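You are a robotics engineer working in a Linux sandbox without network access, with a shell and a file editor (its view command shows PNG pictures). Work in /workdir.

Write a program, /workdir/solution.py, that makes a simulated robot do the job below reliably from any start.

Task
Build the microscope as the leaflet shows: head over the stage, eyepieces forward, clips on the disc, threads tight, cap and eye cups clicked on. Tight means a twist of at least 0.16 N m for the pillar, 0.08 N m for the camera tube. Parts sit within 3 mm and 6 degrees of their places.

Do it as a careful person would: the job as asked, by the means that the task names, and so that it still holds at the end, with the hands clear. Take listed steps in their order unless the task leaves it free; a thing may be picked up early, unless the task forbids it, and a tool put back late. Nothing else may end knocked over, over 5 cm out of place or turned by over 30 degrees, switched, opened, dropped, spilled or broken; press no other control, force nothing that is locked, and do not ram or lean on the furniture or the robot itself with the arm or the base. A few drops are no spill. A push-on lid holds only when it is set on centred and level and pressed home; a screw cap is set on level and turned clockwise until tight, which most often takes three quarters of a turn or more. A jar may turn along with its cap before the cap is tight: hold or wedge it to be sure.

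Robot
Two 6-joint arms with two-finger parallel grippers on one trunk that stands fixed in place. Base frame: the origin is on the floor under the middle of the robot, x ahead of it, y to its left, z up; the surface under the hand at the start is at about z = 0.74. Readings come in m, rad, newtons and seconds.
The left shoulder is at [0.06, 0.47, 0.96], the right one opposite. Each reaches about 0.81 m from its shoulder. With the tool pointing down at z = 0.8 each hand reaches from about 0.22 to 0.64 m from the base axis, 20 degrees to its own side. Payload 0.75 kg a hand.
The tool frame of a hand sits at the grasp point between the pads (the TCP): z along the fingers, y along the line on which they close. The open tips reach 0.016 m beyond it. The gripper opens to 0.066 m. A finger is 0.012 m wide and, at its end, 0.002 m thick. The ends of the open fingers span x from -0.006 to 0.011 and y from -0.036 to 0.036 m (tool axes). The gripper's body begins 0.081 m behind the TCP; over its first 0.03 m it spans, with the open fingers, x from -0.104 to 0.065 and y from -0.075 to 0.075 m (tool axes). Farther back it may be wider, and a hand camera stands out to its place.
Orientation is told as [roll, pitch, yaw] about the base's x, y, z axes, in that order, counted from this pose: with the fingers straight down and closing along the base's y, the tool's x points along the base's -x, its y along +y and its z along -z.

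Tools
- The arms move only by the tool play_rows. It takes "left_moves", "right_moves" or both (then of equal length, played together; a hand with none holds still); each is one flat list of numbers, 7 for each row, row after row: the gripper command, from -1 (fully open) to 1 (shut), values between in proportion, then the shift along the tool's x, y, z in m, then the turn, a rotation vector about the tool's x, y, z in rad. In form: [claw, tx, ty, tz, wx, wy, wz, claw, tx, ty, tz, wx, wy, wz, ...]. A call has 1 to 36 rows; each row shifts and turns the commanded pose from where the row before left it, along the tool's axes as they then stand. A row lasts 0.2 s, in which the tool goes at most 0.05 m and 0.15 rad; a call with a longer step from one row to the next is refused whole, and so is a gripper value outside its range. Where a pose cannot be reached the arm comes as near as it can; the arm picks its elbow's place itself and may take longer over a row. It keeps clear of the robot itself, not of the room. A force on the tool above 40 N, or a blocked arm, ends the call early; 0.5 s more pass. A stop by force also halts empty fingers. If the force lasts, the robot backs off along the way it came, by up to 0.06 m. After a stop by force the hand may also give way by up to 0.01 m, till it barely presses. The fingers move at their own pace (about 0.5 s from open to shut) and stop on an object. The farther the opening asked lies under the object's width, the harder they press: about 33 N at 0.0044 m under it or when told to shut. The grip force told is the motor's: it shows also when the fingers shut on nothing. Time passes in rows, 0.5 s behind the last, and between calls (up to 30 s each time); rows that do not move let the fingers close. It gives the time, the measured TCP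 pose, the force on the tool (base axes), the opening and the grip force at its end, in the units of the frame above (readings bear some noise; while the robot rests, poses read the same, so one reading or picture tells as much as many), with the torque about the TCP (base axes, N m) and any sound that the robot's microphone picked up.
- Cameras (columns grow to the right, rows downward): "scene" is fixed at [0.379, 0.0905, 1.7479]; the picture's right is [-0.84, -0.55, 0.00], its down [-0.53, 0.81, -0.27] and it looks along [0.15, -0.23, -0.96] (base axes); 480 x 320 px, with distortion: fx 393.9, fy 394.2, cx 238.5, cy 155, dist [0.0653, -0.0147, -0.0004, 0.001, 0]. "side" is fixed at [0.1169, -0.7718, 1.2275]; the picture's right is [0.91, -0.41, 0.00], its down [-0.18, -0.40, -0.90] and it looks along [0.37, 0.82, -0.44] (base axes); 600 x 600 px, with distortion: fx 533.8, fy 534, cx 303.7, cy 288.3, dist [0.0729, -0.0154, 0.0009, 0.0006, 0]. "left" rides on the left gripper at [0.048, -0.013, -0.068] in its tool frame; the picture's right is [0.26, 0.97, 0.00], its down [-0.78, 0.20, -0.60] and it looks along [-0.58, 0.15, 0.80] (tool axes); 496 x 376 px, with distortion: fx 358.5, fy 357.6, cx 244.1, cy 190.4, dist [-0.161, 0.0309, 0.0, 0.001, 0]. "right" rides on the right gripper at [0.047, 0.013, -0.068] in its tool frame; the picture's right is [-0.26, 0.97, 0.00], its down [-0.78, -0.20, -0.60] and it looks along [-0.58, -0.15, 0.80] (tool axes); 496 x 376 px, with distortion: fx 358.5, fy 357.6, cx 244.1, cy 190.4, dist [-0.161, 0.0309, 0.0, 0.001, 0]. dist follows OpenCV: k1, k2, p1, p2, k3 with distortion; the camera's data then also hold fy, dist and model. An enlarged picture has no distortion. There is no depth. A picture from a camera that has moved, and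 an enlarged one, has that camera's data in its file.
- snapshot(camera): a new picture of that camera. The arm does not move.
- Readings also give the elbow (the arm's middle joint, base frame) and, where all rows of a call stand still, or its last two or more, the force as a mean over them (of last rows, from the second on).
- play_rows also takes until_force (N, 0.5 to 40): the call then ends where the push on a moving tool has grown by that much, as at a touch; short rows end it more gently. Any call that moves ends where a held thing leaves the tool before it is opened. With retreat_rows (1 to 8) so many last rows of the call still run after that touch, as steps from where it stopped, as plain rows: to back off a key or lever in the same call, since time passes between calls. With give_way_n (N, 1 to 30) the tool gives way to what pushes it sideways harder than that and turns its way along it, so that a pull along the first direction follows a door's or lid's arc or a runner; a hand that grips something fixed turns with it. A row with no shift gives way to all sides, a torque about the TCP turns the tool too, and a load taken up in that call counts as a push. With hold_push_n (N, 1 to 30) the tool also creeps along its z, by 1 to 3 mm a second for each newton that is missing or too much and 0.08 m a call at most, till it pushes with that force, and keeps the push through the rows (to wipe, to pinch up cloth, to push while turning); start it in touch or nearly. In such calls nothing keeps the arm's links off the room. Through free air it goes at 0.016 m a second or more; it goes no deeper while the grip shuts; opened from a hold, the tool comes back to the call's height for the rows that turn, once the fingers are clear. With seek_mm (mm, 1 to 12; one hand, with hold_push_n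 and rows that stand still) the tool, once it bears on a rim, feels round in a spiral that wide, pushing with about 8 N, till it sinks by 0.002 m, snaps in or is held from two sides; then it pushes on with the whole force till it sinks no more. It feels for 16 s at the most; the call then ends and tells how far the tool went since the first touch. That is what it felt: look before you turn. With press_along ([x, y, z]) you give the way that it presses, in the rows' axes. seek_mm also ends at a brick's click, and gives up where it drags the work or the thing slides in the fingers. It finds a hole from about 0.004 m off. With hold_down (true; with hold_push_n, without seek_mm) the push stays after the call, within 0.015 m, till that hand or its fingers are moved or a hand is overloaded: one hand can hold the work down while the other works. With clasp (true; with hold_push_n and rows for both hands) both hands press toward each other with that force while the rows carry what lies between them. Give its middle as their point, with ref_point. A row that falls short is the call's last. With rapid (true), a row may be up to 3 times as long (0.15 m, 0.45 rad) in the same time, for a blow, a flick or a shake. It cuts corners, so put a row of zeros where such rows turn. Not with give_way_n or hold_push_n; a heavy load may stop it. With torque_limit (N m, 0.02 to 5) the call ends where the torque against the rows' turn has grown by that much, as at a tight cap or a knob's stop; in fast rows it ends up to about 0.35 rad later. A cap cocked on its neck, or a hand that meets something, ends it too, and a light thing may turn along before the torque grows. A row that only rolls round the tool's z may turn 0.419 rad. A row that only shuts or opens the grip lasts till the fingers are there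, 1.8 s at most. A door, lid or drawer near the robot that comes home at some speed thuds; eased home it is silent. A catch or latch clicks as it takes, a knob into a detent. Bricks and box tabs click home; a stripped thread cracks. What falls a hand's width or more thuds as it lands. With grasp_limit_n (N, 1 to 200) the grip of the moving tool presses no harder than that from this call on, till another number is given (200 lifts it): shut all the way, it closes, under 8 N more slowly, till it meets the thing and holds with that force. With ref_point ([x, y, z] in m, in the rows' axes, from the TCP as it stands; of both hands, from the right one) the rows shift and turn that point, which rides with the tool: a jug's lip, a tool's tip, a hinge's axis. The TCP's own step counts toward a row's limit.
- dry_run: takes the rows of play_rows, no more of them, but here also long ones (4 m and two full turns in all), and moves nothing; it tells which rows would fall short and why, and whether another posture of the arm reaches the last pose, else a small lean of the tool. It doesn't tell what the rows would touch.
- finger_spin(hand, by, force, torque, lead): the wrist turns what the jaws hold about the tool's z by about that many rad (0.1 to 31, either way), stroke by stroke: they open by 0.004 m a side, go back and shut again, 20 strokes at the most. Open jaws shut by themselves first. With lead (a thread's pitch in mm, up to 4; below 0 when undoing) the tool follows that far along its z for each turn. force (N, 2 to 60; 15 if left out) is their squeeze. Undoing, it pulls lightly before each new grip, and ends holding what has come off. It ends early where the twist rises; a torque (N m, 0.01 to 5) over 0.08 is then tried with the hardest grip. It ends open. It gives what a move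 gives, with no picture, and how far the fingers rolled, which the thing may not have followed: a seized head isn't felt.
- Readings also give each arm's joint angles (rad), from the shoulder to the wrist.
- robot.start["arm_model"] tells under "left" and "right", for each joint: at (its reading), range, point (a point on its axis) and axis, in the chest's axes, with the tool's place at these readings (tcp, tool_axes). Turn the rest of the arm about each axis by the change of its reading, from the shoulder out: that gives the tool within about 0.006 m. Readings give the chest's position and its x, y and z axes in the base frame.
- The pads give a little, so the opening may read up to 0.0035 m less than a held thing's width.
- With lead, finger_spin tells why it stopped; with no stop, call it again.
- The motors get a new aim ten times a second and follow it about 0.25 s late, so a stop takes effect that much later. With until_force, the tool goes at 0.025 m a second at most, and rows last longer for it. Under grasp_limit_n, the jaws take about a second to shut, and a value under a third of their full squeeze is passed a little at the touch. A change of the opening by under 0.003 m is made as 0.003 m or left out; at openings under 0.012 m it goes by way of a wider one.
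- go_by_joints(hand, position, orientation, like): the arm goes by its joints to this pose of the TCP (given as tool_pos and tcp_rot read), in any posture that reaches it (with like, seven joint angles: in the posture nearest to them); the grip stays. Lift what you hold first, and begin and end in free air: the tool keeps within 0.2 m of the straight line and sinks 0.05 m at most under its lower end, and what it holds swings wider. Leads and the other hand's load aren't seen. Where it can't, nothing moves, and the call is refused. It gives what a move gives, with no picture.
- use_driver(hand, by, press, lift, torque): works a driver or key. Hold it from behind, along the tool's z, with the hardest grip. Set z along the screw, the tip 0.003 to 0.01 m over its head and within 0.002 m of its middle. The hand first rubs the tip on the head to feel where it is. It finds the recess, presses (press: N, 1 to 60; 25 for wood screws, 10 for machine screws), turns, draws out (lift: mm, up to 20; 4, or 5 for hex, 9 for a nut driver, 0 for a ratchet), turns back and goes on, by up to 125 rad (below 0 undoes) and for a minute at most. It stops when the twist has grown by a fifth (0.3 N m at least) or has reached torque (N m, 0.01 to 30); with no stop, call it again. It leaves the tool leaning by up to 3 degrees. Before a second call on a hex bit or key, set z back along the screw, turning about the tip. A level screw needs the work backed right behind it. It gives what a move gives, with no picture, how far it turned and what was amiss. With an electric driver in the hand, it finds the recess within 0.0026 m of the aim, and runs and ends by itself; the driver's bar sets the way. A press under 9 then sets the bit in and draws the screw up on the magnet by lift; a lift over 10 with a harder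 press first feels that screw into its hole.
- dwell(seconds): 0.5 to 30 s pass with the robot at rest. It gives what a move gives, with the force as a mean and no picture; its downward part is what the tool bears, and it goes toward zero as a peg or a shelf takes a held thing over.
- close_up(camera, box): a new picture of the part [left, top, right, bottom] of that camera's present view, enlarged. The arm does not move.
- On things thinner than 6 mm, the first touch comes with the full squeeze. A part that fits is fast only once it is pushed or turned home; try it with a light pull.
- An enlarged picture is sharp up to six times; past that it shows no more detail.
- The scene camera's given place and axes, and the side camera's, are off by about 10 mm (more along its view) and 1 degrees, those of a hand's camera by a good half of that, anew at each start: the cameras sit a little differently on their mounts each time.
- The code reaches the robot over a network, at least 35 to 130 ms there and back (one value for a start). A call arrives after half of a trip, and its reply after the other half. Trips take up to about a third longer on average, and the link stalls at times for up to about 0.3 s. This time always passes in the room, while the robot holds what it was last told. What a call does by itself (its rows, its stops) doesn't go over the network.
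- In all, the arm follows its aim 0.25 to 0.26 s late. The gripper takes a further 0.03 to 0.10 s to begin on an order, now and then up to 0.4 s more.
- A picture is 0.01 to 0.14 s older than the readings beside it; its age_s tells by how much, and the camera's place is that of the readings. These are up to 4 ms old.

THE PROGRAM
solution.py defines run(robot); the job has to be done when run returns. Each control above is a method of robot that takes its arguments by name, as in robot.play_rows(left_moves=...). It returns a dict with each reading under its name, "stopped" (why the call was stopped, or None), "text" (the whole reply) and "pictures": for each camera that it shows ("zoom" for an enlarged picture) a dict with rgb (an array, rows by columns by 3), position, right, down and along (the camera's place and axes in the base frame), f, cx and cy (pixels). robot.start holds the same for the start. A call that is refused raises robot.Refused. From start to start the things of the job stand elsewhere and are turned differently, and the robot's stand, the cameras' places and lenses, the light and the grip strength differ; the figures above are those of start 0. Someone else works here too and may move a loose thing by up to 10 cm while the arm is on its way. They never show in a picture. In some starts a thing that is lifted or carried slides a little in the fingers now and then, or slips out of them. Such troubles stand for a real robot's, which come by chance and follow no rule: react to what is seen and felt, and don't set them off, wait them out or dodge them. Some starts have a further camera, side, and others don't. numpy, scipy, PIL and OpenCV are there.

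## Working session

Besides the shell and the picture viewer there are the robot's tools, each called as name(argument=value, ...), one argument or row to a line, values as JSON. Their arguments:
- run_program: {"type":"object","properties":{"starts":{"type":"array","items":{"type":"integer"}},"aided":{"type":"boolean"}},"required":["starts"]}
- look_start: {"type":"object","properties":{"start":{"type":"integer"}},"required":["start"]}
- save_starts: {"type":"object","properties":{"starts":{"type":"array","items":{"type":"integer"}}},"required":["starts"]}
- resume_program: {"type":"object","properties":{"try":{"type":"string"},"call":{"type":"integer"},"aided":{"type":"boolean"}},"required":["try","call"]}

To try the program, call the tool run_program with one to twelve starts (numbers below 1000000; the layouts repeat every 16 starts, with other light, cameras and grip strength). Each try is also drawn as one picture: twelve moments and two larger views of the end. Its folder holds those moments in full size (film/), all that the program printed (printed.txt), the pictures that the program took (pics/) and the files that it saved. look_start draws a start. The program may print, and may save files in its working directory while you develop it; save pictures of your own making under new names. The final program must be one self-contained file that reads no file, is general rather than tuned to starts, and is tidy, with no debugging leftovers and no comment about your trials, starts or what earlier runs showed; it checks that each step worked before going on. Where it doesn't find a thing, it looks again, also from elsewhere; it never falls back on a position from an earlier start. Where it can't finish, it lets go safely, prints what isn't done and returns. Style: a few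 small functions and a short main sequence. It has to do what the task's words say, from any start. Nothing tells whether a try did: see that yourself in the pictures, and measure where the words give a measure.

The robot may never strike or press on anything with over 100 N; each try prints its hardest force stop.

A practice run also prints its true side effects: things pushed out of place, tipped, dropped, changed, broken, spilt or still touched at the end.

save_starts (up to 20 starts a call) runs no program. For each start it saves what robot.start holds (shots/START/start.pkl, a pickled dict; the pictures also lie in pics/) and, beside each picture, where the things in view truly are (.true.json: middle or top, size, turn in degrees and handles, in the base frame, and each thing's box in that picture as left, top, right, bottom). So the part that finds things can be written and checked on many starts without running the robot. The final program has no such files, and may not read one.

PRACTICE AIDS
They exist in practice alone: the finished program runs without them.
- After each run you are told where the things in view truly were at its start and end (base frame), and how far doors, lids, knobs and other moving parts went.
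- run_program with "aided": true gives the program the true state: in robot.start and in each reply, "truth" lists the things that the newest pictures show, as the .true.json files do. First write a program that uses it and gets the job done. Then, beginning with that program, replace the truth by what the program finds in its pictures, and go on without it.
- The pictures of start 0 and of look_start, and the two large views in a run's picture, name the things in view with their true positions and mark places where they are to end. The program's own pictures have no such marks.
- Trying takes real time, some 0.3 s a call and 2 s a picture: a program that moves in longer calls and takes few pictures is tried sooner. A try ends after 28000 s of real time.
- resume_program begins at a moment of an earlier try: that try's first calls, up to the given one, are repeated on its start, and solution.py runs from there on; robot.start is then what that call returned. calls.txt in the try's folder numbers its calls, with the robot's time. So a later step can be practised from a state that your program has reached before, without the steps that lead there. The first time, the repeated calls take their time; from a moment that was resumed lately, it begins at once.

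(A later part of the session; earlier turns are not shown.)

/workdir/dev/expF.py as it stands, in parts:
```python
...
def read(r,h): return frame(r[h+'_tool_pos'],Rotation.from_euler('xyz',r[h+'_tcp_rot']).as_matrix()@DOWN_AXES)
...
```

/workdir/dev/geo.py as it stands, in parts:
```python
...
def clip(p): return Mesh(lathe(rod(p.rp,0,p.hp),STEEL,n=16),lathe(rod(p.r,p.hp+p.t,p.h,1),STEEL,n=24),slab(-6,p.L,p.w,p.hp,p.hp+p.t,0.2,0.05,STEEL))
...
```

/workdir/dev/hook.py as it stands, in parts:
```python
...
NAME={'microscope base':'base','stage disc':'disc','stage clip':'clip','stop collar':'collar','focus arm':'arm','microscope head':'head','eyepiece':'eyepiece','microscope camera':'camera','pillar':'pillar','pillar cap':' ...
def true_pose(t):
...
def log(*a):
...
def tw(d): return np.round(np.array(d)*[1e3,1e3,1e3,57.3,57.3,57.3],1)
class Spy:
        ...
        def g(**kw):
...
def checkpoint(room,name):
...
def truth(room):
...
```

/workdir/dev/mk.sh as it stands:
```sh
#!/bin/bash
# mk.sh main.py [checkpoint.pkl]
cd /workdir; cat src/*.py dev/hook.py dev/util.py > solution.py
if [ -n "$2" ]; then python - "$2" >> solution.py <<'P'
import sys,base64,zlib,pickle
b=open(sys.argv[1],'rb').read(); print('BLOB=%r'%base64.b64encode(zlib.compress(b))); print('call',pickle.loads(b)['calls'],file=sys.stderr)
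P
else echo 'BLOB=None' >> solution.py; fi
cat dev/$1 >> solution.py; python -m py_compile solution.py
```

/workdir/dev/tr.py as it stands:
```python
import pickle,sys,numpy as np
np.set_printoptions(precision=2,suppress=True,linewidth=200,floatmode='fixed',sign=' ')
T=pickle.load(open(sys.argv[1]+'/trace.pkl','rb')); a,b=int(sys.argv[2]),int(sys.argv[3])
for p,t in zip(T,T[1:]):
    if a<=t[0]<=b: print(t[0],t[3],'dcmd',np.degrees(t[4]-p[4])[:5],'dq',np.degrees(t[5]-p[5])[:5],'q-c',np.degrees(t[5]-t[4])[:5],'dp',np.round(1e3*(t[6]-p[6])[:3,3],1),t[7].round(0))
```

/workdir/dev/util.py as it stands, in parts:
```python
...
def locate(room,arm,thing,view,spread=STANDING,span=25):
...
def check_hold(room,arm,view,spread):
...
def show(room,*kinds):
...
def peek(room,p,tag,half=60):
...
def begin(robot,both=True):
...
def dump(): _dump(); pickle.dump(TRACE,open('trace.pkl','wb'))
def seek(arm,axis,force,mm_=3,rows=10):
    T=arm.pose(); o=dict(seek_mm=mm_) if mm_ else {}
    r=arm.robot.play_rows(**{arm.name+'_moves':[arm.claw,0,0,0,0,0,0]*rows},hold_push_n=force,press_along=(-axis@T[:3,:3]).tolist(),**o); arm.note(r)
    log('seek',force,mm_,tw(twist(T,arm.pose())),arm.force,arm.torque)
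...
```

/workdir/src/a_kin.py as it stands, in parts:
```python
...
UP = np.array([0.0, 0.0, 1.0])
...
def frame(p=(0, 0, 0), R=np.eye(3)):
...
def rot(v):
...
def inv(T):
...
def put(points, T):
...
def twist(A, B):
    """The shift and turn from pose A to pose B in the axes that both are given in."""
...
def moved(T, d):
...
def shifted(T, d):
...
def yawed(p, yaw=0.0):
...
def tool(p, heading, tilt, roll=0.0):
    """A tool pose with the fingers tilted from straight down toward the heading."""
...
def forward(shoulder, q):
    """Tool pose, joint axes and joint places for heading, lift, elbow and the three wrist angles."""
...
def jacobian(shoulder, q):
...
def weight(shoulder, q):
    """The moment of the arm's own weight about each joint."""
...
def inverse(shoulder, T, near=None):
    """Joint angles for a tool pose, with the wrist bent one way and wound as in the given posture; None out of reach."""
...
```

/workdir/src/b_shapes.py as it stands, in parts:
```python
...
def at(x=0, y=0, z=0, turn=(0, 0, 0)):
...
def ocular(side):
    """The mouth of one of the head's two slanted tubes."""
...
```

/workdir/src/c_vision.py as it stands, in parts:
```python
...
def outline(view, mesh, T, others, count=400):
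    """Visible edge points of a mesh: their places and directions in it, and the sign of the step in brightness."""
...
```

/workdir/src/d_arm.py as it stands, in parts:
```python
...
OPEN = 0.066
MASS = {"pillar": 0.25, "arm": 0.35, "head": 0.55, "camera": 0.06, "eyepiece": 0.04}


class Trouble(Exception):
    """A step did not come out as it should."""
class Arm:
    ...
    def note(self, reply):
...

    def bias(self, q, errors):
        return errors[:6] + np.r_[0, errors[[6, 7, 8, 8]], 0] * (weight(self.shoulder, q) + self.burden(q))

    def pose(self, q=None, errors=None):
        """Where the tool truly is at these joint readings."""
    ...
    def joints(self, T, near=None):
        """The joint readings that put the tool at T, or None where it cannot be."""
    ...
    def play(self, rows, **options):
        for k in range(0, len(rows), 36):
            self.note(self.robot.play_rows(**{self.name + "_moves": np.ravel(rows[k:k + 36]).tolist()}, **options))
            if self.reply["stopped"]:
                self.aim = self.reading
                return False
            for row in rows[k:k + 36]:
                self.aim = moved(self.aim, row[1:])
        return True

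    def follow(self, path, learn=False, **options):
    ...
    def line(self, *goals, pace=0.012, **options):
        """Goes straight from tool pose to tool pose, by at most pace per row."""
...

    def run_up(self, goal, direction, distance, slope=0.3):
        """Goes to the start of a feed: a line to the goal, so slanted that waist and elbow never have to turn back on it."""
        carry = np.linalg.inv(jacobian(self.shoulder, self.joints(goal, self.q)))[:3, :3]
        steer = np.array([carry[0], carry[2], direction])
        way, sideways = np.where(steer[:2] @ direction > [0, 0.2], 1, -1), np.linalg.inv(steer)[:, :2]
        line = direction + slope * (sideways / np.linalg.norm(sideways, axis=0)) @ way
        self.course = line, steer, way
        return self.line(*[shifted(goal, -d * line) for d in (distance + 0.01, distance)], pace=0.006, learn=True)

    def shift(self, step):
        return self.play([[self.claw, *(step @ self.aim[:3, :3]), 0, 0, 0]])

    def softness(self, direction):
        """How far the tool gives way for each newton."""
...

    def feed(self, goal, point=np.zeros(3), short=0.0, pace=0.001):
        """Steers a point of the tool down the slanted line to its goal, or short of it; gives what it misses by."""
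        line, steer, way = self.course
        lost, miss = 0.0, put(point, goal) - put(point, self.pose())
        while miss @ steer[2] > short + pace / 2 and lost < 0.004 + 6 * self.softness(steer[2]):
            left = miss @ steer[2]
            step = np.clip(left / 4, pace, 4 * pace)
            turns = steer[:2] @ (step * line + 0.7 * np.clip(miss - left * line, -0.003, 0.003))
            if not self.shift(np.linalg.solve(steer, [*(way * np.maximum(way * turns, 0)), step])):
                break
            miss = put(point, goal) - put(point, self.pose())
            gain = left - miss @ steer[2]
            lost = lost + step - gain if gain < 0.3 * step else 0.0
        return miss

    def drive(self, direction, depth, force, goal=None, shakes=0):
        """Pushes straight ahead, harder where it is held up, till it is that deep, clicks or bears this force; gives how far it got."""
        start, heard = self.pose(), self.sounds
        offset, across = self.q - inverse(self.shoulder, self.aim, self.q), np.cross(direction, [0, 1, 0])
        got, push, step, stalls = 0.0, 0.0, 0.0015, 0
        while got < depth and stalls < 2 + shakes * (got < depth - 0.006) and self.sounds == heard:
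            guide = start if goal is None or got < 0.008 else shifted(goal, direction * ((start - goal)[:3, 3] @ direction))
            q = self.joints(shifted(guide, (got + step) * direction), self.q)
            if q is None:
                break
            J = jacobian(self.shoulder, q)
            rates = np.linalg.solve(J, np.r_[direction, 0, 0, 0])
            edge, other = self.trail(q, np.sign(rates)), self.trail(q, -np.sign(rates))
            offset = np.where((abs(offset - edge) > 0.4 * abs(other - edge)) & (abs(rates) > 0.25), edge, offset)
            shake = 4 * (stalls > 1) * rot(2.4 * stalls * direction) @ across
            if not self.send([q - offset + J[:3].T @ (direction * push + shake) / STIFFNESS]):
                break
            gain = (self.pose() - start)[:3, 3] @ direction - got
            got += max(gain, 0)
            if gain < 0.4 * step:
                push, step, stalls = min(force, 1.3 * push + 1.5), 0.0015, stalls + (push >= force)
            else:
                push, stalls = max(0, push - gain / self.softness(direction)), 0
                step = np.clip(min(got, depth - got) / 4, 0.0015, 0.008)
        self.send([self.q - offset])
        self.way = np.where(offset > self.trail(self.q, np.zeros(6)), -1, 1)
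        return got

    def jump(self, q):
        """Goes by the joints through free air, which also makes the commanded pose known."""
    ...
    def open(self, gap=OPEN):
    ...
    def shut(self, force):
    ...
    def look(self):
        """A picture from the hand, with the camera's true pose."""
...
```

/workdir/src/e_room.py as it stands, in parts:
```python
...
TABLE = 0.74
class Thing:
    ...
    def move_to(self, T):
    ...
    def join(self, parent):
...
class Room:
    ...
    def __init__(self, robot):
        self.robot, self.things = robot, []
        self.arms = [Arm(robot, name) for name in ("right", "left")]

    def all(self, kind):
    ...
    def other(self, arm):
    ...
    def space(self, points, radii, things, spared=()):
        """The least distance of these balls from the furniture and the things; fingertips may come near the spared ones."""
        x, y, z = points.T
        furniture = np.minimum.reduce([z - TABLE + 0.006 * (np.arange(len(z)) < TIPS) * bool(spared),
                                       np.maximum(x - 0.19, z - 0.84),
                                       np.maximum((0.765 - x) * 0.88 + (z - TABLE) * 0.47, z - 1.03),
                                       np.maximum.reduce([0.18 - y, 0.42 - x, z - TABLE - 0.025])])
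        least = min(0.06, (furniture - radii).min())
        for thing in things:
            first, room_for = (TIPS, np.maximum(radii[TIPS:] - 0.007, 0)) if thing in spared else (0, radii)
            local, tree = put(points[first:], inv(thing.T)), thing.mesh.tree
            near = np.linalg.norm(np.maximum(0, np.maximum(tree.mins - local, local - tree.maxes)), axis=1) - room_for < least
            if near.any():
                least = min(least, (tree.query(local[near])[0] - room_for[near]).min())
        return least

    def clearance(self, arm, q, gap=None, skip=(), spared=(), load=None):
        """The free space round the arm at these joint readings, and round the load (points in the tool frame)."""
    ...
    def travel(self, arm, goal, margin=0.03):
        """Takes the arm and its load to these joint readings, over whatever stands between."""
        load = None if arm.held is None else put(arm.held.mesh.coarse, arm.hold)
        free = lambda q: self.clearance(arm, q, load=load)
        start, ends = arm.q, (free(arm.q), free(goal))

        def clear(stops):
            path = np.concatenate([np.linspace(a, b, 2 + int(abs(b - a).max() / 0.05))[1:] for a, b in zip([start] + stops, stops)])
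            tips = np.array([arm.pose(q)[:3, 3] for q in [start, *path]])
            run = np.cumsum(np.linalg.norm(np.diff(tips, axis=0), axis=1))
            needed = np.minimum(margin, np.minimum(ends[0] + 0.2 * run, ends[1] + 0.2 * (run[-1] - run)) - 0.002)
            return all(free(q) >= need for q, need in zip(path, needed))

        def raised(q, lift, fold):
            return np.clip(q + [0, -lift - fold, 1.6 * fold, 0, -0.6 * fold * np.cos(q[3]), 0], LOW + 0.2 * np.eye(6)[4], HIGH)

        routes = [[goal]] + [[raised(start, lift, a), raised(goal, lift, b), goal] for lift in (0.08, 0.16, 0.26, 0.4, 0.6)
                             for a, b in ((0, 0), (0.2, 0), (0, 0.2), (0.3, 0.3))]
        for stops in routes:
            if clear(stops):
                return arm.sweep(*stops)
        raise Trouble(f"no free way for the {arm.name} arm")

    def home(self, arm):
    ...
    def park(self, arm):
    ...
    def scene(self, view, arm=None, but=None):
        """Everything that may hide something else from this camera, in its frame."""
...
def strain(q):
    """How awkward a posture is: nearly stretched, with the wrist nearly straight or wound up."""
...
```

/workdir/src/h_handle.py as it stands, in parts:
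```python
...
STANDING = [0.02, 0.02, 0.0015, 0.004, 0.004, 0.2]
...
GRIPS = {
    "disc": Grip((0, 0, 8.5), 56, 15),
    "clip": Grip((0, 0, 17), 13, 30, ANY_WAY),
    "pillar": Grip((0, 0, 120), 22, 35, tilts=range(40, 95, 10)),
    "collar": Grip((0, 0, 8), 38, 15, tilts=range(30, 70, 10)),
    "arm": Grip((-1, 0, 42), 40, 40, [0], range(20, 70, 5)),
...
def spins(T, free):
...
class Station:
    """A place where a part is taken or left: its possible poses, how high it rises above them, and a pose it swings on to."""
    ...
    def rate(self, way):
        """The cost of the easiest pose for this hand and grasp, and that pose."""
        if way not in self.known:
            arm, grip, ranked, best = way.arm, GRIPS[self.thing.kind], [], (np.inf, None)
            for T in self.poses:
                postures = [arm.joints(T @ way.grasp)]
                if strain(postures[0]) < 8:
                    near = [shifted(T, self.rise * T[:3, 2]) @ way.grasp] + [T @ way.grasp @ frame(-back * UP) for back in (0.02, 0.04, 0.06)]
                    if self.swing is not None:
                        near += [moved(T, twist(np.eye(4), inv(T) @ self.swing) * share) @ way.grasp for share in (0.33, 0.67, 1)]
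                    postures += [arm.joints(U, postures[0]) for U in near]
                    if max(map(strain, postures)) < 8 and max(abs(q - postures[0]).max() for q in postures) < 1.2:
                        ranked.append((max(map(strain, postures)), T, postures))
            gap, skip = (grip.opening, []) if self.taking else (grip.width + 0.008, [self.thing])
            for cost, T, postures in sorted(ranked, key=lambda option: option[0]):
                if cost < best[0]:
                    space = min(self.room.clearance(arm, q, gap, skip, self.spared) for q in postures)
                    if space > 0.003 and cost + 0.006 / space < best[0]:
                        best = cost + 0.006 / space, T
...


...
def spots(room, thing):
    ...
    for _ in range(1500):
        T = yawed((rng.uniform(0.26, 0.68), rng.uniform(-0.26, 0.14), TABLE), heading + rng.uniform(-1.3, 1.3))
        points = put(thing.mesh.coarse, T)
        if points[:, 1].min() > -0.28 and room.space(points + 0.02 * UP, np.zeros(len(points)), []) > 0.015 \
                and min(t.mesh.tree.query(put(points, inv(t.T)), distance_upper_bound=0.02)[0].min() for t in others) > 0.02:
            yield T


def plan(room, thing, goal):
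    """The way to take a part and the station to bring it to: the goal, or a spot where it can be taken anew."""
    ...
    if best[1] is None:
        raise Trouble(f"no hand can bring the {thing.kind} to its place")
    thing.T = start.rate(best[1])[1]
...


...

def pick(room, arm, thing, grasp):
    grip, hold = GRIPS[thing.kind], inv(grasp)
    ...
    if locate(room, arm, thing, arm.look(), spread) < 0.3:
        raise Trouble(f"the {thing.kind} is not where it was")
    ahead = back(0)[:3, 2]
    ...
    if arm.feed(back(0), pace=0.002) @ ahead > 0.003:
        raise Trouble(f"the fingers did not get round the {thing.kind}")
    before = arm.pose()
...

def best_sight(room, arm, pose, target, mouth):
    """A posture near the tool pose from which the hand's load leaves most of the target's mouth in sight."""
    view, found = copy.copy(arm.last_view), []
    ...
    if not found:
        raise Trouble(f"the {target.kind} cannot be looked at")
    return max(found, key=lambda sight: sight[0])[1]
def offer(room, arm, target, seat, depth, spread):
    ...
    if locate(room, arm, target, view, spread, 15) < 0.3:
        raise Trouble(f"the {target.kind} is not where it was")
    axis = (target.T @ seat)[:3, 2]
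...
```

```bash
cd /workdir; python - <<'E'
p='src/d_arm.py'; s=open(p).read()
s=s.replace('''MASS = {"pillar": 0.25, "arm": 0.35, "head": 0.55, "camera": 0.06, "eyepiece": 0.04}
''','''MASS = {"pillar": 0.25, "arm": 0.35, "head": 0.55, "camera": 0.06, "eyepiece": 0.04}
LIFTABLE = 12.4
''')
s=s.replace('''    def bias(self, q, errors):''','''    def overload(self, q, thing):
        """By how many N m the arm and this load outweigh what the shoulder can raise; it can still hold and lower more."""
        reach = np.hypot(*(forward(self.shoulder, q)[0][:2, 3] - self.shoulder[:2]))
        return weight(self.shoulder, q)[1] + 9.8 * reach * MASS.get(thing and thing.kind, 0) - LIFTABLE

    def bias(self, q, errors):''')
open(p,'w').write(s)
E
cat > dev/m8.py <<'E'
def main(robot):
    room=begin(robot); o=room.one; R,L=room.arms
    R.note(robot.dwell(seconds=.5)); R.jump(inverse(R.shoulder,tool([.35,-.45,1.1],0,.2))); R.jump(room.home(R))
    h=o('head'); g=tool((.018,0,.08),0,np.radians(30),np.pi)@frame(-.012*UP)
    arm=L; grip=GRIPS['head']; back=lambda d:h.T@g@frame(-d*UP)
    room.travel(arm,arm.joints(back(.06))); locate(room,arm,h,arm.look())
    arm.run_up(back(0),back(0)[:3,2],.028,.1); locate(room,arm,h,arm.look(),[.002,.002,.001,.004,.004,.04],0)
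    arm.feed(back(0),pace=.002); before=arm.pose(); arm.shut(40); arm.held,arm.hold=h,inv(before)@h.T
    for k in range(7):
        T=shifted(before,[-.012*k,0,0]); arm.line(shifted(T,.002*UP),pace=.005); log('skid',k,tw(twist(T,arm.pose())),arm.force); q=arm.q
        arm.line(shifted(T,.02*UP),pace=.005); log('lift %.2f'%(arm.overload(arm.q,h)+LIFTABLE),tw(twist(T,arm.pose())),np.degrees(arm.q-q)[1:3],np.degrees(arm.q-inverse(arm.shoulder,arm.aim,arm.q))[1:3],arm.force); show(room,'head')
        arm.line(T,pace=.005)
E
bash dev/mk.sh m8.py runs/030_start4/cp_cap.pkl
```

```text
call 378
```

resume_program(
  try="030_start4",
  call=378,
  aided=true,
)

```text
start 4: the program ran to its end; ended at 569 s after 68 calls; force stops 0; side effects: scope head is still touched; picture: runs/032_start4/film.png
truly, at the start (base frame, m): microscope base middle [0.507, -0.052, 0.759], turned -94.0 degrees; stage disc middle [0.266, 0.066, 0.744], turned -88.0 degrees; stage clip middle [0.339, 0.054, 0.759], turned 174.0 degrees; stage clip middle [0.335, 0.008, 0.759], turned 174.0 degrees; stop collar middle [0.266, -0.06, 0.747], turned -91.0 degrees; focus arm middle [0.532, -0.208, 0.766], turned -76.0 degrees; microscope head middle [0.523, 0.112, 0.8], turned -93.0 degrees; eyepiece middle [0.345, -0.051, 0.765], turned -96.0 degrees; eyepiece middle [0.339, -0.111, 0.765], turned -96.0 degrees; microscope camera middle [0.656, -0.223, 0.767], turned -93.0 degrees; pillar middle [0.661, 0.095, 0.837], turned -53.0 degrees; pillar cap middle [0.359, -0.184, 0.748], turned -83.0 degrees; eye cup middle [0.239, -0.165, 0.748], turned -67.0 degrees; eye cup middle [0.253, -0.246, 0.748], turned -98.0 degrees; camera tube middle [0.367, -0.259, 0.762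], turned -97.0 degrees; eyepiece rest middle [0.347, -0.031, 0.748], turned -96.0 degrees
truly, at the end (base frame, m): microscope base middle [0.508, -0.052, 0.759], turned -94.0 degrees; stage disc middle [0.266, 0.066, 0.744], turned -88.0 degrees; stage clip middle [0.339, 0.054, 0.759], turned 174.0 degrees; stage clip middle [0.334, 0.008, 0.759], turned 174.0 degrees; stop collar middle [0.58, -0.057, 0.859], turned 100.0 degrees; focus arm middle [0.524, -0.053, 0.891], turned -94.0 degrees; microscope head middle [0.452, 0.109, 0.802], turned -94.0 degrees; eyepiece middle [0.345, -0.051, 0.765], turned -96.0 degrees; eyepiece middle [0.339, -0.111, 0.765], turned -96.0 degrees; microscope camera middle [0.656, -0.223, 0.767], turned -93.0 degrees; pillar middle [0.58, -0.057, 0.856], turned -27.0 degrees; pillar cap middle [0.39, -0.12, 0.752], turned 18.0 degrees; eye cup middle [0.239, -0.165, 0.748], turned -67.0 degrees; eye cup middle [0.253, -0.246, 0.748], turned -98.0 degrees; camera tube middle [0.367, -0.259, 0.762], turned -97.0 degrees; logic board middle [0.53, 0.22, 0.753], turned -90.0 degrees
```

```bash
cd /workdir; cat runs/032_start4/log.txt
```

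```text
[385 515s]  locate head v0 q0.70 [-2.1 -0.4  1.2 -0.  -0.   0.6] at [533.9 110.9 741.2]
[386 517s]  run_up off [-1.5 -1.9  1.2] F [-3.9  3.7  1.7]
[387 517s]  locate head v1 q0.66 [ 0.  -0.2  0.7 -0.  -0.   0. ] at [533.9 110.7 741.9]
[410 535s]  feed 23 miss [-20.9   1.9 -12.9] [2.5 4.8 1.3] F [-6.5  5.1 28.9]
[412 538s] skid 0 [-0.2  0.7 -0.4  0.2  0.3 -0. ] [ 0.8 -0.5 -8.6]
[413 540s] lift 12.88 [-2.2 -0.4 16.1  0.2  0.5 -0.1] [-1.6  -0.46] [4.23 1.07] [ 0.6 -0.3 -8.2]
[415 540s]   TRUE head [535.4 110.2 754. ] yaw -4.0 tilt 6 z [0.754, 0.884]
[417 543s] skid 1 [-0.6  0.4  0.3  0.2  0.3  0. ] [ 5.  -4.9 -6.6]
[418 544s] lift 12.64 [-2.6  0.3 16.8  0.1  0.5 -0.3] [-1.83 -0.15] [3.92 1.32] [ 0.9 -0.1 -7.7]
[420 544s]   TRUE head [523.4 110.2 755. ] yaw -4.0 tilt 5 z [0.755, 0.884]
[422 547s] skid 2 [-0.1  0.7  0.3  0.2  0.3 -0.2] [ 5.4 -4.9 -8.4]
[423 549s] lift 12.41 [-2.3  1.5 16.9  0.1  0.5 -0. ] [-1.89 -0.1 ] [3.81 1.4 ] [ 0.2  0.6 -8.3]
[425 549s]   TRUE head [512.4 111.4 755. ] yaw -3.0 tilt 5 z [0.755, 0.883]
[427 552s] skid 3 [-0.8  0.6  1.6  0.2  0.2 -0.1] [ 5.  -4.9 -8. ]
[428 553s] lift 12.21 [-1.3  0.1 19.  -0.   0.2 -0.1] [-1.76 -0.48] [3.73 1.11] [ 1.3 -1.9 -7. ]
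[430 553s]   TRUE head [501.4 109.4 757. ] yaw -3.0 tilt 4 z [0.757, 0.885]
[432 556s] skid 4 [-0.7 -1.5  1.   0.   0.3 -0.4] [ 4.6 -4.5 -7.6]
[433 558s] lift 12.00 [-2.3 -0.1 16.8  0.1  0.5 -0.3] [-1.84 -0.12] [3.83 1.15] [-0.3  0.5 -8. ]
[435 558s]   TRUE head [488.4 109.2 755. ] yaw -4.0 tilt 5 z [0.755, 0.883]
[437 561s] skid 5 [-0.3  0.7  0.2 -0.   0.2 -0.1] [ 4.6 -4.6 -7. ]
[438 562s] lift 11.77 [-2.2  1.7 16.3  0.2  0.5 -0. ] [-1.84 -0.28] [3.7  1.34] [-0.3  0.7 -8.2]
[440 562s]   TRUE head [476.4 111.4 754. ] yaw -3.0 tilt 4 z [0.754, 0.883]
[442 565s] skid 6 [-1.7 -0.5  0.8  0.1  0.4 -0. ] [ 3.8 -3.3 -7.5]
[443 567s] lift 11.56 [-3.8 -0.7 16.9  0.1  0.7 -0.5] [-1.95 -0.19] [3.56 1.26] [-0.4  0.1 -9.1]
[445 567s]   TRUE head [462.4 109.2 755. ] yaw -4.0 tilt 5 z [0.755, 0.883]
```

```bash
cd /workdir; python dev/tr.py runs/032_start4 386 412; ls runs/032_start4/film; python dev/mont.py a 3 500 runs/032_start4/v00*.jpg $(ls runs/032_start4/film/* | tail -1)
```

```text
386 6 dcmd [ 0.74  4.07 -1.60  1.16 -2.26] dq [ 0.48  3.87 -1.77  0.96 -2.30] q-c [-0.23  0.25  0.46 -0.45  0.24] dp [ 10.20  -3.80 -25.00] [-4.00  4.00  2.00]
388 1 dcmd [ 0.49  1.04 -0.79 -0.07 -0.44] dq [ 0.51  0.83 -0.69  0.07 -0.08] q-c [-0.21  0.04  0.57 -0.31  0.60] dp [ 4.90  2.50 -4.20] [-3.00  4.00  3.00]
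389 1 dcmd [ 0.21  0.98 -0.87 -0.02 -0.19] dq [ 0.32  0.84 -0.70  0.03 -0.35] q-c [-0.10 -0.11  0.74 -0.26  0.44] dp [ 4.00  0.20 -4.00] [-3.00  3.00  4.00]
390 1 dcmd [ 0.09  0.77 -0.65  0.03 -0.14] dq [ 0.08  0.35 -0.53 -0.02 -0.03] q-c [-0.11 -0.52  0.85 -0.31  0.55] dp [ 2.00 -0.90 -0.30] [-6.00  5.00  7.00]
391 1 dcmd [ 0.06  0.56 -0.22  0.16 -0.33] dq [ 0.02  0.29 -0.38  0.35 -0.25] q-c [-0.15 -0.79  0.68 -0.12  0.63] dp [ 2.20 -1.10 -0.10] [-6.00  6.00 10.00]
392 1 dcmd [ 0.06  0.43  0.02  0.22 -0.42] dq [ 0.08  0.19 -0.20  0.36 -0.39] q-c [-0.13 -1.03  0.45  0.01  0.67] dp [ 2.20 -0.60 -0.00] [-7.00  5.00 12.00]
393 1 dcmd [ 0.08  0.40  0.01  0.20 -0.39] dq [ 0.14  0.18 -0.09  0.49 -0.70] q-c [-0.08 -1.25  0.36  0.31  0.35] dp [ 2.80 -0.40 -0.20] [-4.00  3.00 12.00]
394 1 dcmd [ 0.08  0.35  0.00  0.17 -0.35] dq [ 0.06  0.08 -0.00  0.34 -0.46] q-c [-0.10 -1.52  0.35  0.48  0.24] dp [ 1.50 -0.40 -0.00] [-5.00  5.00 17.00]
395 1 dcmd [ 0.10  0.33 -0.00  0.15 -0.32] dq [ 0.09  0.09 -0.10  0.19 -0.33] q-c [-0.11 -1.75  0.26  0.53  0.23] dp [ 1.60 -0.30  0.20] [-7.00  6.00 18.00]
396 1 dcmd [ 0.10  0.31 -0.01  0.13 -0.30] dq [ 0.12  0.16 -0.21  0.05 -0.20] q-c [-0.09 -1.90  0.06  0.44  0.34] dp [ 1.70 -0.10 -0.10] [-6.00  6.00 18.00]
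397 1 dcmd [ 0.09  0.29 -0.01  0.12 -0.28] dq [ 0.12  0.08 -0.01  0.18 -0.49] q-c [-0.07 -2.11  0.06  0.50  0.12] dp [ 1.60 -0.20 -0.10] [-5.00  5.00 18.00]
398 1 dcmd [ 0.09  0.26 -0.02  0.11 -0.25] dq [ 0.01  0.10 -0.19  0.23 -0.09] q-c [-0.15 -2.27 -0.11  0.63  0.29] dp [ 1.10 -0.50  0.50] [-6.00  6.00 20.00]
399 1 dcmd [ 0.12  0.25 -0.02  0.09 -0.25] dq [ 0.10  0.12 -0.05  0.04 -0.31] q-c [-0.17 -2.40 -0.14  0.57  0.22] dp [ 1.10 -0.10 -0.50] [-6.00  5.00 20.00]
400 1 dcmd [ 0.10  0.22 -0.02  0.08 -0.22] dq [ 0.17  0.10 -0.15  0.05 -0.15] q-c [-0.10 -2.52 -0.27  0.55  0.29] dp [ 1.80  0.70  0.10] [-6.00  6.00 21.00]
401 1 dcmd [ 0.07  0.23 -0.03  0.10 -0.21] dq [ 0.10  0.12 -0.10  0.13 -0.28] q-c [-0.06 -2.64 -0.34  0.57  0.23] dp [ 1.40  0.00 -0.20] [-5.00  5.00 22.00]
402 1 dcmd [ 0.07  0.24 -0.03  0.10 -0.21] dq [ 0.01  0.05  0.03  0.37 -0.36] q-c [-0.12 -2.83 -0.28  0.84  0.07] dp [ 1.00 -0.40  0.10] [-6.00  4.00 23.00]
403 1 dcmd [ 0.09  0.23 -0.03  0.09 -0.21] dq [ 0.10  0.10 -0.05 -0.02 -0.27] q-c [-0.10 -2.96 -0.31  0.73  0.01] dp [ 1.00  0.00 -0.40] [-5.00  3.00 23.00]
404 1 dcmd [ 0.09  0.23 -0.03  0.09 -0.21] dq [ 0.07  0.02  0.02  0.18 -0.23] q-c [-0.12 -3.16 -0.26  0.82 -0.02] dp [ 1.00  0.20  0.10] [-6.00  4.00 24.00]
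405 1 dcmd [ 0.08  0.24 -0.04  0.10 -0.20] dq [ 0.12  0.09 -0.01  0.14 -0.33] q-c [-0.07 -3.31 -0.23  0.86 -0.14] dp [ 1.30  0.30 -0.40] [-5.00  4.00 25.00]
406 1 dcmd [ 0.06  0.24 -0.04  0.11 -0.20] dq [ 0.02  0.01  0.01  0.19 -0.20] q-c [-0.11 -3.55 -0.18  0.95 -0.15] dp [ 0.70 -0.20  0.30] [-7.00  4.00 26.00]
407 1 dcmd [ 0.07  0.24 -0.04  0.10 -0.20] dq [ 0.07  0.06 -0.08  0.02 -0.14] q-c [-0.11 -3.73 -0.21  0.87 -0.08] dp [ 0.90  0.10  0.10] [-7.00  6.00 26.00]
408 1 dcmd [ 0.07  0.25 -0.05  0.10 -0.20] dq [ 0.08  0.12 -0.07  0.13 -0.15] q-c [-0.10 -3.85 -0.24  0.90 -0.03] dp [ 1.00  0.30 -0.60] [-7.00  5.00 27.00]
409 1 dcmd [ 0.05  0.25 -0.05  0.12 -0.19] dq [ 0.10  0.11 -0.08  0.09 -0.18] q-c [-0.04 -3.99 -0.26  0.87 -0.01] dp [ 1.10  0.30 -0.40] [-6.00  6.00 27.00]
410 1 dcmd [ 0.03  0.26 -0.05  0.13 -0.19] dq [ 0.12  0.18 -0.33  0.13 -0.17] q-c [ 0.05 -4.07 -0.54  0.87  0.01] dp [ 2.10 -0.20  0.40] [-6.00  5.00 29.00]
411 6 dcmd [ 0.00  0.00  0.00 -0.00 -0.00] dq [ 0.30  0.22 -0.10  0.54 -0.58] q-c [ 0.35 -3.85 -0.63  1.41 -0.57] dp [ 3.50  1.50 -0.50] [-2.00  5.00 26.00]
412 4 dcmd [-0.02 -8.23 -1.47  0.86  0.13] dq [-0.22 -0.14 -0.06 -0.96  0.82] q-c [ 0.14  4.25  0.78 -0.41  0.12] dp [-3.70 -0.70  0.10] [ 1.00 -0.00 -9.00]
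00_498s.png
01_525s.png
02_540s.png
03_540s.png
04_544s.png
05_549s.png
06_553s.png
07_558s.png
08_562s.png
09_562s.png
10_567s.png
11_569s.png
```

View /workdir/pics/a.png

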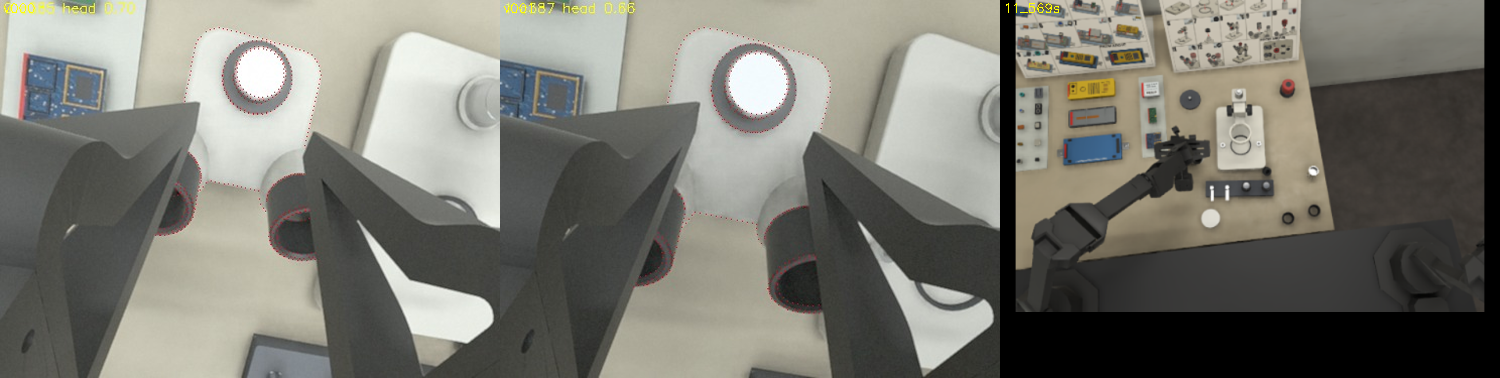

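```bash
cd /workdir
python - <<'E'
p='src/d_arm.py'; s=open(p).read()
a=s.index('    def run_up('); b=s.index('    def shift(')
s=s[:a]+'''    def slant(self, goal, direction, slope=0.3):
        """Sets the course of a feed: a line to the goal, so slanted that waist, shoulder and elbow never have to turn back on it."""
        waist, shoulder, elbow = np.linalg.inv(jacobian(self.shoulder, self.joints(goal, self.q)))[:3, :3]
        steer = np.array([waist, elbow, direction])
        sideways, rates = np.linalg.inv(steer)[:, :2], steer[:2] @ direction
        way = np.where(rates > [0, 0.2], 1, -1)
        most = rates[1] - shoulder @ direction / (shoulder @ sideways[:, 1]) if rates[1] > 0.2 else np.inf
        wanted = way * np.maximum(way * rates, slope / np.linalg.norm(sideways, axis=0))
        line = direction + sideways @ (np.minimum(wanted, [np.inf, abs(most) / 2]) - rates)
        self.course = line, steer, way, abs(most)
        return line

    def run_up(self, goal, direction, distance, slope=0.3):
        """Goes down the course to the start of a feed."""
        line = self.slant(goal, direction, slope)
        return self.line(*[shifted(goal, -d * line) for d in (distance + 0.01, distance)], pace=0.006, learn=True)

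'''+s[b:]
a=s.index('    def feed('); b=s.index('    def drive(')
s=s[:a]+'''    def feed(self, goal, point=np.zeros(3), short=0.0, pace=0.001):
        """Steers a point of the tool down the course to its goal, or short of it, till it meets something; gives what it misses by."""
        line, steer, way, most = self.course
        lost, free, miss = 0.0, self.force, put(point, goal) - put(point, self.pose())
        while miss @ steer[2] > short + pace / 2 and lost < 0.004 + 6 * self.softness(steer[2]):
            left = miss @ steer[2]
            step = np.clip(left / 4, pace, 4 * pace)
            turns = steer[:2] @ (step * line + 0.7 * np.clip(miss - left * line, -0.003, 0.003))
            if not self.shift(np.linalg.solve(steer, [*np.minimum(way * np.maximum(way * turns, 0), [np.inf, most * step]), step])):
                break
            miss = put(point, goal) - put(point, self.pose())
            gain = left - miss @ steer[2]
            lost = lost + step - gain if gain < 0.3 * step else 0.0
            if (free - self.force) @ steer[2] > 10:
                break
        return miss

'''+s[b:]
s=s.replace('''            if self.reply["stopped"]:
                self.aim = self.reading
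                return False
''','''            if self.reply["stopped"]:
                self.aim = self.reading
                return False
            if "out of reach" in self.reply["text"]:
                self.jump(self.q)
                return False
''')
open(p,'w').write(s)

p='src/e_room.py'; s=open(p).read()
s=s.replace('''            return all(free(q) >= need for q, need in zip(path, needed))
''','''            rising = path[np.diff(np.r_[start[1], path[:, 1]]) < -0.001]
            return all(arm.overload(q, arm.held) < 0.35 for q in rising) and all(free(q) >= need for q, need in zip(path, needed))
''')
s=s.replace('''                             for a, b in ((0, 0), (0.2, 0), (0, 0.2), (0.3, 0.3))]
''','''                             for a, b in ((0, 0), (0.2, 0), (0, 0.2), (0.3, 0.3))]
        routes += [[raised(start, lift, -lift), np.r_[goal[0], raised(start, lift, -lift)[1:]], goal] for lift in (0.06, 0.12, 0.2)]
''')
s=s.replace('''        self.robot, self.things = robot, []
''','''        self.robot, self.things = robot, []
        self.right_edge, self.left_edge = -0.26, 0.18
''').replace('np.maximum.reduce([0.18 - y,','np.maximum.reduce([self.left_edge - y,')
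open(p,'w').write(s)
E
cat > /tmp/tail.py <<'E'
def haul(room, arm):
    """Slides a part that is too heavy to be raised so far out along the table, toward the shoulder."""
    start, ways = arm.pose(), []
    inward = (arm.shoulder - start[:3, 3]) * [1, 1, 0]
    load = put(arm.held.mesh.coarse, arm.hold)
    load = load[put(load, start)[:, 2] > TABLE + 0.02]
    for a in np.radians(range(-50, 51, 10)):
        space = 0.02
        for length in np.arange(0.01, 0.2, 0.01):
            T = shifted(start, length * rot(a * UP) @ inward / np.linalg.norm(inward) + 0.002 * UP)
            q = arm.joints(T, arm.q)
            if q is None:
                break
            space = min(space, room.clearance(arm, q, load=load) + 0.1 * length)
            if arm.overload(q, arm.held) < 0:
                ways.append((space - 0.03 * length, T))
                break
    if ways:
        arm.line(max(ways, key=lambda way: way[0])[1], pace=0.005)


def pick(room, arm, thing, grasp):
    grip = GRIPS[thing.kind]
    spread = STANDING[:5] + [1e-4 if grip.headings is None else 0.2]
    back = lambda distance: thing.T @ grasp @ frame(-distance * UP)
    arm.open()
    room.travel(arm, arm.joints(back(0.06)))
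    if locate(room, arm, thing, arm.look(), spread) < 0.4:
        raise Trouble(f"the {thing.kind} is not where it was")
    ahead = back(0)[:3, 2]
    arm.run_up(back(0), ahead, 0.028, min(0.2, 12 * (grip.opening - grip.width)))
    locate(room, arm, thing, arm.look(), [0.002, 0.002, 0.001, 0.004, 0.004, spread[5] / 5], 0)
    arm.open(grip.opening)
    if arm.feed(back(0), pace=0.002) @ ahead > 0.003:
        raise Trouble(f"the fingers did not get round the {thing.kind}")
    before = arm.pose()
    arm.shut(grip.force)
    if not -0.006 < arm.gap - grip.width < 0.004:
        raise Trouble(f"the fingers did not get hold of the {thing.kind}")
    arm.held, arm.hold = thing, inv(before) @ thing.T
    arm.hold[1, 3] += -put(grip.point, arm.hold)[1]
    if thing.kind == "head" and arm.overload(arm.q, thing) > 0.15:
        haul(room, arm)
    arm.line(shifted(arm.pose(), 0.03 * UP), pace=0.005)
    if check_hold(room, arm, arm.look(), [0.002] * 3 + [0.02, 0.02, spread[5] / 4]) < 0.3:
        raise Trouble(f"the {thing.kind} is not in the hand")


def best_sight(room, arm, pose, target, mouth):
    """A posture near the tool pose from which the hand's load leaves most of the target's mouth in sight."""
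    view, found, last = copy.copy(arm.last_view), [], arm.joints(pose)
    load = None if arm.held is None else put(arm.held.mesh.coarse, arm.hold)
    for step in itertools.product((0, -0.04, 0.04), (0, -0.045, 0.045), (-0.02, -0.05)):
        q = arm.joints(shifted(pose @ frame(step), max(0, 0.005 - (pose[:3, :3] @ step)[2]) * UP))
        if strain(q) < 4 and (arm.overload(q, arm.held) < 0.2 or q[1] < last[1] - 0.04) and room.clearance(arm, q, load=load) > 0.008:
            view.T = arm.pose(q) @ arm.mount
            seen = put(outline(view, target.mesh, inv(view.T) @ target.T, room.scene(view, arm, target), 2000)[0], target.T)
            found.append((np.exp(-np.linalg.norm(seen - mouth, axis=1) / 0.04).sum() * (1 - 4 * np.linalg.norm(step)), q))
    if not found:
        raise Trouble(f"the {target.kind} cannot be looked at")
    return max(found, key=lambda sight: sight[0])[1]


def hold_spread(arm):
    return [0.001] * 3 + [0.01, 0.01, 1e-4 if GRIPS[arm.held.kind].headings is None else 0.02]


def come_down(room, arm, goal, direction, distance):
    """Travels to the upper end of the course to a tool pose and goes down it to this distance."""
    if arm.joints(goal, arm.q) is None:
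        raise Trouble(f"a place is out of the {arm.name} arm's reach")
    room.travel(arm, arm.joints(shifted(goal, -(distance + 0.01) * arm.slant(goal, direction)), arm.q), 0.015)
    arm.run_up(goal, direction, distance)


def release(room, arm, rise=0.05):
    thing = arm.held
    thing.move_to(arm.pose() @ arm.hold)
    arm.open(min(OPEN, arm.gap + 0.016))
    arm.held = None
    arm.line(arm.pose() @ frame(-rise * UP), pace=0.008)


def set_down(room, arm, T):
    """Leaves the held part standing on the table."""
    thing = arm.held
    come_down(room, arm, T @ inv(arm.hold), -UP, 0.018)
    check_hold(room, arm, arm.look(), hold_spread(arm))
    arm.run_up(T @ inv(arm.hold), -UP, 0.01)
    arm.feed(T @ inv(arm.hold), arm.hold[:3, 3], 0.002, 0.002)
    arm.drive(-UP, 0.008, 2)
    release(room, arm)
    thing.T = frame([*thing.T[:2, 3], T[2, 3]], T[:3, :3])
E
python - <<'E'
p='/workdir/src/h_handle.py'; s=open(p).read()
s=s[:s.index('def pick(')]+open('/tmp/tail.py').read()
s=s.replace('''                        ranked.append((max(map(strain, postures)), T, postures))''','''                        heavy = max(0, arm.overload(postures[0], self.thing)) * (2 if self.taking else 0.5)
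                        ranked.append((max(map(strain, postures)) + heavy, T, postures))''')
s=s.replace('''rng.uniform(-0.26, 0.14), TABLE)''','''rng.uniform(room.right_edge, room.left_edge), TABLE)''').replace('''        if points[:, 1].min() > -0.28 and room.space''','''        if points[:, 1].min() > room.right_edge - 0.02 and room.space''')
open(p,'w').write(s)
p='/workdir/src/e_room.py'; s=open(p).read()
s=s.replace('''        """Takes the arm and its load to these joint readings, over whatever stands between."""
''','''        """Takes the arm and its load to these joint readings, over whatever stands between."""
        if goal is None:
            raise Trouble(f"a place is out of the {arm.name} arm's reach")
''')
open(p,'w').write(s)
E
cat > src/i_build.py <<'E'


# ---------------------------------------------------------------- the steps of the leaflet

class Step:
    """A part's seat on its target (mm), how deep it goes in, the push that it may take and what holds it there."""

    def __init__(self, name, kind, target, seat, depth, force, swings=False, clicks=False, thread=None):
        self.name, self.kind, self.target, self.seat = name, kind, target, frame(seat[:3, 3] / 1000, seat[:3, :3])
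        self.depth, self.force, self.swings, self.clicks, self.thread = depth / 1000, force, swings, clicks, thread
        self.spread = [0.003, 0.003, 0.002] + ([0.004, 0.004, 0.01] if target.kind in ("base", "pillar") else [0.02, 0.02, 0.03])
        self.thing, self.done = None, False

    def place(self):
        return self.target.T @ self.seat


class Thread:
    """How far above its seat a part rests before it is screwed, the heights to grip it at, its width there and the squeeze."""

    def __init__(self, length, heights, width, force):
        self.length, self.heights, self.width, self.force = length / 1000, np.array(heights) / 1000, width / 1000, force


def leaflet(room):
    base, pillar, arm, head, tube = map(room.one, ("base", "pillar", "arm", "head", "tube"))
    yield Step("stage disc", "disc", base, at(-28, 0, 22), 3, 3)
    for name, side in (("left", 1), ("right", -1)):
        yield Step(name + " stage clip", "clip", base, at(-28, 54 * side, 23, (0, 0, -90 * side)), 8, 5)
    yield Step("pillar", "pillar", base, at(71.8, 0, 27), 12, 5, thread=Thread(5, [70], 28, 40))
    yield Step("stop collar", "collar", pillar, at(z=85), 86, 6)
    yield Step("focus arm", "arm", pillar, at(z=99), 72, 11, swings=True)
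    yield Step("pillar cap", "cap", pillar, at(z=171), 7, 15, clicks=True)
    yield Step("head", "head", arm, at(-100, 0, -28), 46, 10, swings=True)
    yield Step("camera tube", "tube", head, at(15.8, 0, 90.5), 9, 4, thread=Thread(4, [20, 32], 30, 40))
    yield Step("camera", "camera", tube, at(z=24), 20, 8)
    for name, side in (("left", 1), ("right", -1)):
        yield Step(name + " eyepiece", "eyepiece", head, ocular(side) @ at(z=-19), 19, 8)
    for name, eyepiece in zip(("left", "right"), [thing for thing in head.riders if thing.kind == "eyepiece"]):
        yield Step(name + " eye cup", "cup", eyepiece, at(z=35), 8, 10, clicks=True)


def fetch(room, step):
    """Takes a part for this step, by way of a spot on the table where need be; gives the arm and the seat as it is to be entered."""
    thing = step.thing
    poses = spins(step.place(), GRIPS[thing.kind].headings is None)
    if step.swings:
        poses = [step.place() @ yawed((0, 0, 0), a) for a in np.radians(range(-48, 49, 8))]
    goal = Station(room, thing, poses, step.depth + 0.028, [step.target], swing=step.place() if step.swings else None)
    for _ in range(4):
        way, station = plan(room, thing, goal)
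        room.park(room.other(way.arm))
        pick(room, way.arm, thing, way.grasp)
        if station is goal:
            return way.arm, inv(step.target.T) @ goal.rate(way)[1]
        set_down(room, way.arm, station.rate(way)[1])
    raise Trouble(f"no hand can bring the {thing.kind} to its place")


def enter(room, arm, step, seat):
    """Brings the held part in line with its seat, by sight, and lowers it till it is held up."""
    target, top = step.target, step.depth + 0.0015
    goal = lambda rise: target.T @ seat @ frame(rise * UP) @ inv(arm.hold)
    room.travel(arm, best_sight(room, arm, goal(top + 0.01), target, put(top * UP, target.T @ seat)), 0.02)
    view = arm.look()
    check_hold(room, arm, view, hold_spread(arm))
    if locate(room, arm, target, view, step.spread, 15) < 0.3:
        raise Trouble(f"the {target.kind} is not where it was")
    axis = (target.T @ seat)[:3, 2]
    height = lambda: (arm.pose() - goal(0))[:3, 3] @ axis
    come_down(room, arm, goal(top), -axis, 0.015)
    for tries in range(5):
        arm.feed(goal(top), arm.hold[:3, 3], 0.008)
        view = arm.look()
        if check_hold(room, arm, view, hold_spread(arm)) < 0.3:
            raise Trouble(f"the {step.kind} is not in the hand")
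        locate(room, arm, target, view, np.minimum(step.spread, [0.001] * 3 + [0.003] * 2 + [0.005]), 0)
        miss, heard = arm.feed(goal(top), arm.hold[:3, 3]), arm.sounds
        if np.linalg.norm(np.cross(miss, axis)) < 0.0008 + 0.0002 * tries:
            rest = step.thread.length if step.thread else 0.0
            arm.drive(-axis, height() - rest + 0.004, step.force, goal(0), 6)
            if arm.sounds > heard or height() - rest < 0.002 + 0.004 * step.clicks + 0.04 * step.depth:
                return
            arm.line(shifted(arm.pose(), (top - height()) * axis), pace=0.005)
        arm.run_up(goal(top), -axis, 0.015)
    raise Trouble(f"the {step.kind} does not go in")


def swing(arm, final):
    """Turns the held part about its seat."""
    T = arm.pose() @ arm.hold
    turn = twist(np.eye(4), inv(T) @ final) * [1, 1, 0, 1, 1, 1]
    arm.line(*[moved(T, turn * share) @ inv(arm.hold) for share in np.linspace(0, 1, 8)[1:]])


def offset(room, arm, step):
    """Looks at the part on its target; gives its shift and turn from the seat."""
    thing, view = step.thing, arm.look()
    locate(room, arm, step.target, view, np.minimum(step.spread, 0.002 + 0.01 * (np.arange(6) > 2)), 0)
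    turn = 1e-4 if GRIPS[thing.kind].headings is None else 0.1
    rise = (inv(step.place()) @ thing.T)[2, 3]
    thing.T = step.place() @ frame(max(rise, 0) * UP)
    if locate(room, arm, thing, view, [0.0015, 0.0015, 0.004, 0.03, 0.03, turn], 0) < 0.35:
        raise Trouble(f"the {step.kind} is not on its seat")
    return twist(np.eye(4), inv(step.place()) @ thing.T)


def stroke(room, thing, thread):
    """The hand, the grasp and the run of headings with which a part can be turned farthest, clockwise."""
    options = []
    for arm, height, tilt, roll in itertools.product(room.arms, thread.heights, np.radians(range(30, 91, 10)), (0, np.pi)):
        grasp, run, near = tool(height * UP, 0, tilt, roll) @ frame(-0.008 * UP), [], None
        for a in np.arctan2(*(thing.T[:3, 3] - arm.shoulder)[1::-1]) + np.radians(range(120, -121, -8)):
            q = arm.joints(yawed(thing.T[:3, 3], a) @ grasp, near)
            if strain(q) > 3.5 or room.clearance(arm, q, thread.width + 0.016, spared=[thing, thing.parent]) < 0.005:
                run, near = [], None
                continue
            run, near = (run if near is not None and abs(q - near).max() < 0.45 else []) + [a], q
            options.append((len(run) + tilt, arm, grasp, run))
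    if not options or len(max(options, key=lambda option: option[0])[3]) < 5:
        raise Trouble(f"no hand can turn the {thing.kind}")
    return max(options, key=lambda option: option[0])[1:]
E
cat > dev/m9.py <<'E'
def refind(room,thing):
    for t in truth(room):
        if NAME[t['name']]==thing.kind and thing.kind not in('clip','cup','eyepiece'): thing.T=true_pose(t)[1]
def place(room,step):
    step.thing=next(t for t in room.all(step.kind) if t.parent is None)
    for k in range(3):
        try: arm,seat=fetch(room,step); break
        except Trouble as e:
            log('TROUBLE',e)
            if any(x.held for x in room.arms): raise
            for x in room.arms: room.park(x)
            refind(room,step.thing)
    enter(room,arm,step,seat); show(room,step.kind,step.target.kind)
    if step.swings: swing(arm,step.place())
    release(room,arm); step.thing.join(step.target); log('OFFSET',tw(offset(room,arm,step))); show(room,step.kind,step.target.kind,'arm'); peek(room,step.thing.T[:3,3],step.kind,40); checkpoint(room,step.name.replace(' ','_'))
def main(robot):
    room=begin(robot); o=room.one; R,L=room.arms; room.right_edge,room.left_edge=-.26,.18
    R.note(robot.dwell(seconds=.5)); R.jump(inverse(R.shoulder,tool([.35,-.45,1.1],0,.2))); R.jump(room.home(R))
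    o('pillar').T[:3,:3]=o('base').T[:3,:3]; o('cap').T=yawed((.39,-.12,.74))
    for step in leaflet(room):
        if step.kind in('head','tube'): place(room,step)
        if step.kind=='tube': break
E
python - <<'E'
p='/workdir/dev/util.py'; s=open(p).read()
s=s[:s.index('def seek(')]
open(p,'w').write(s)
E
bash dev/mk.sh m9.py runs/030_start4/cp_cap.pkl
```

```text
call 378
```

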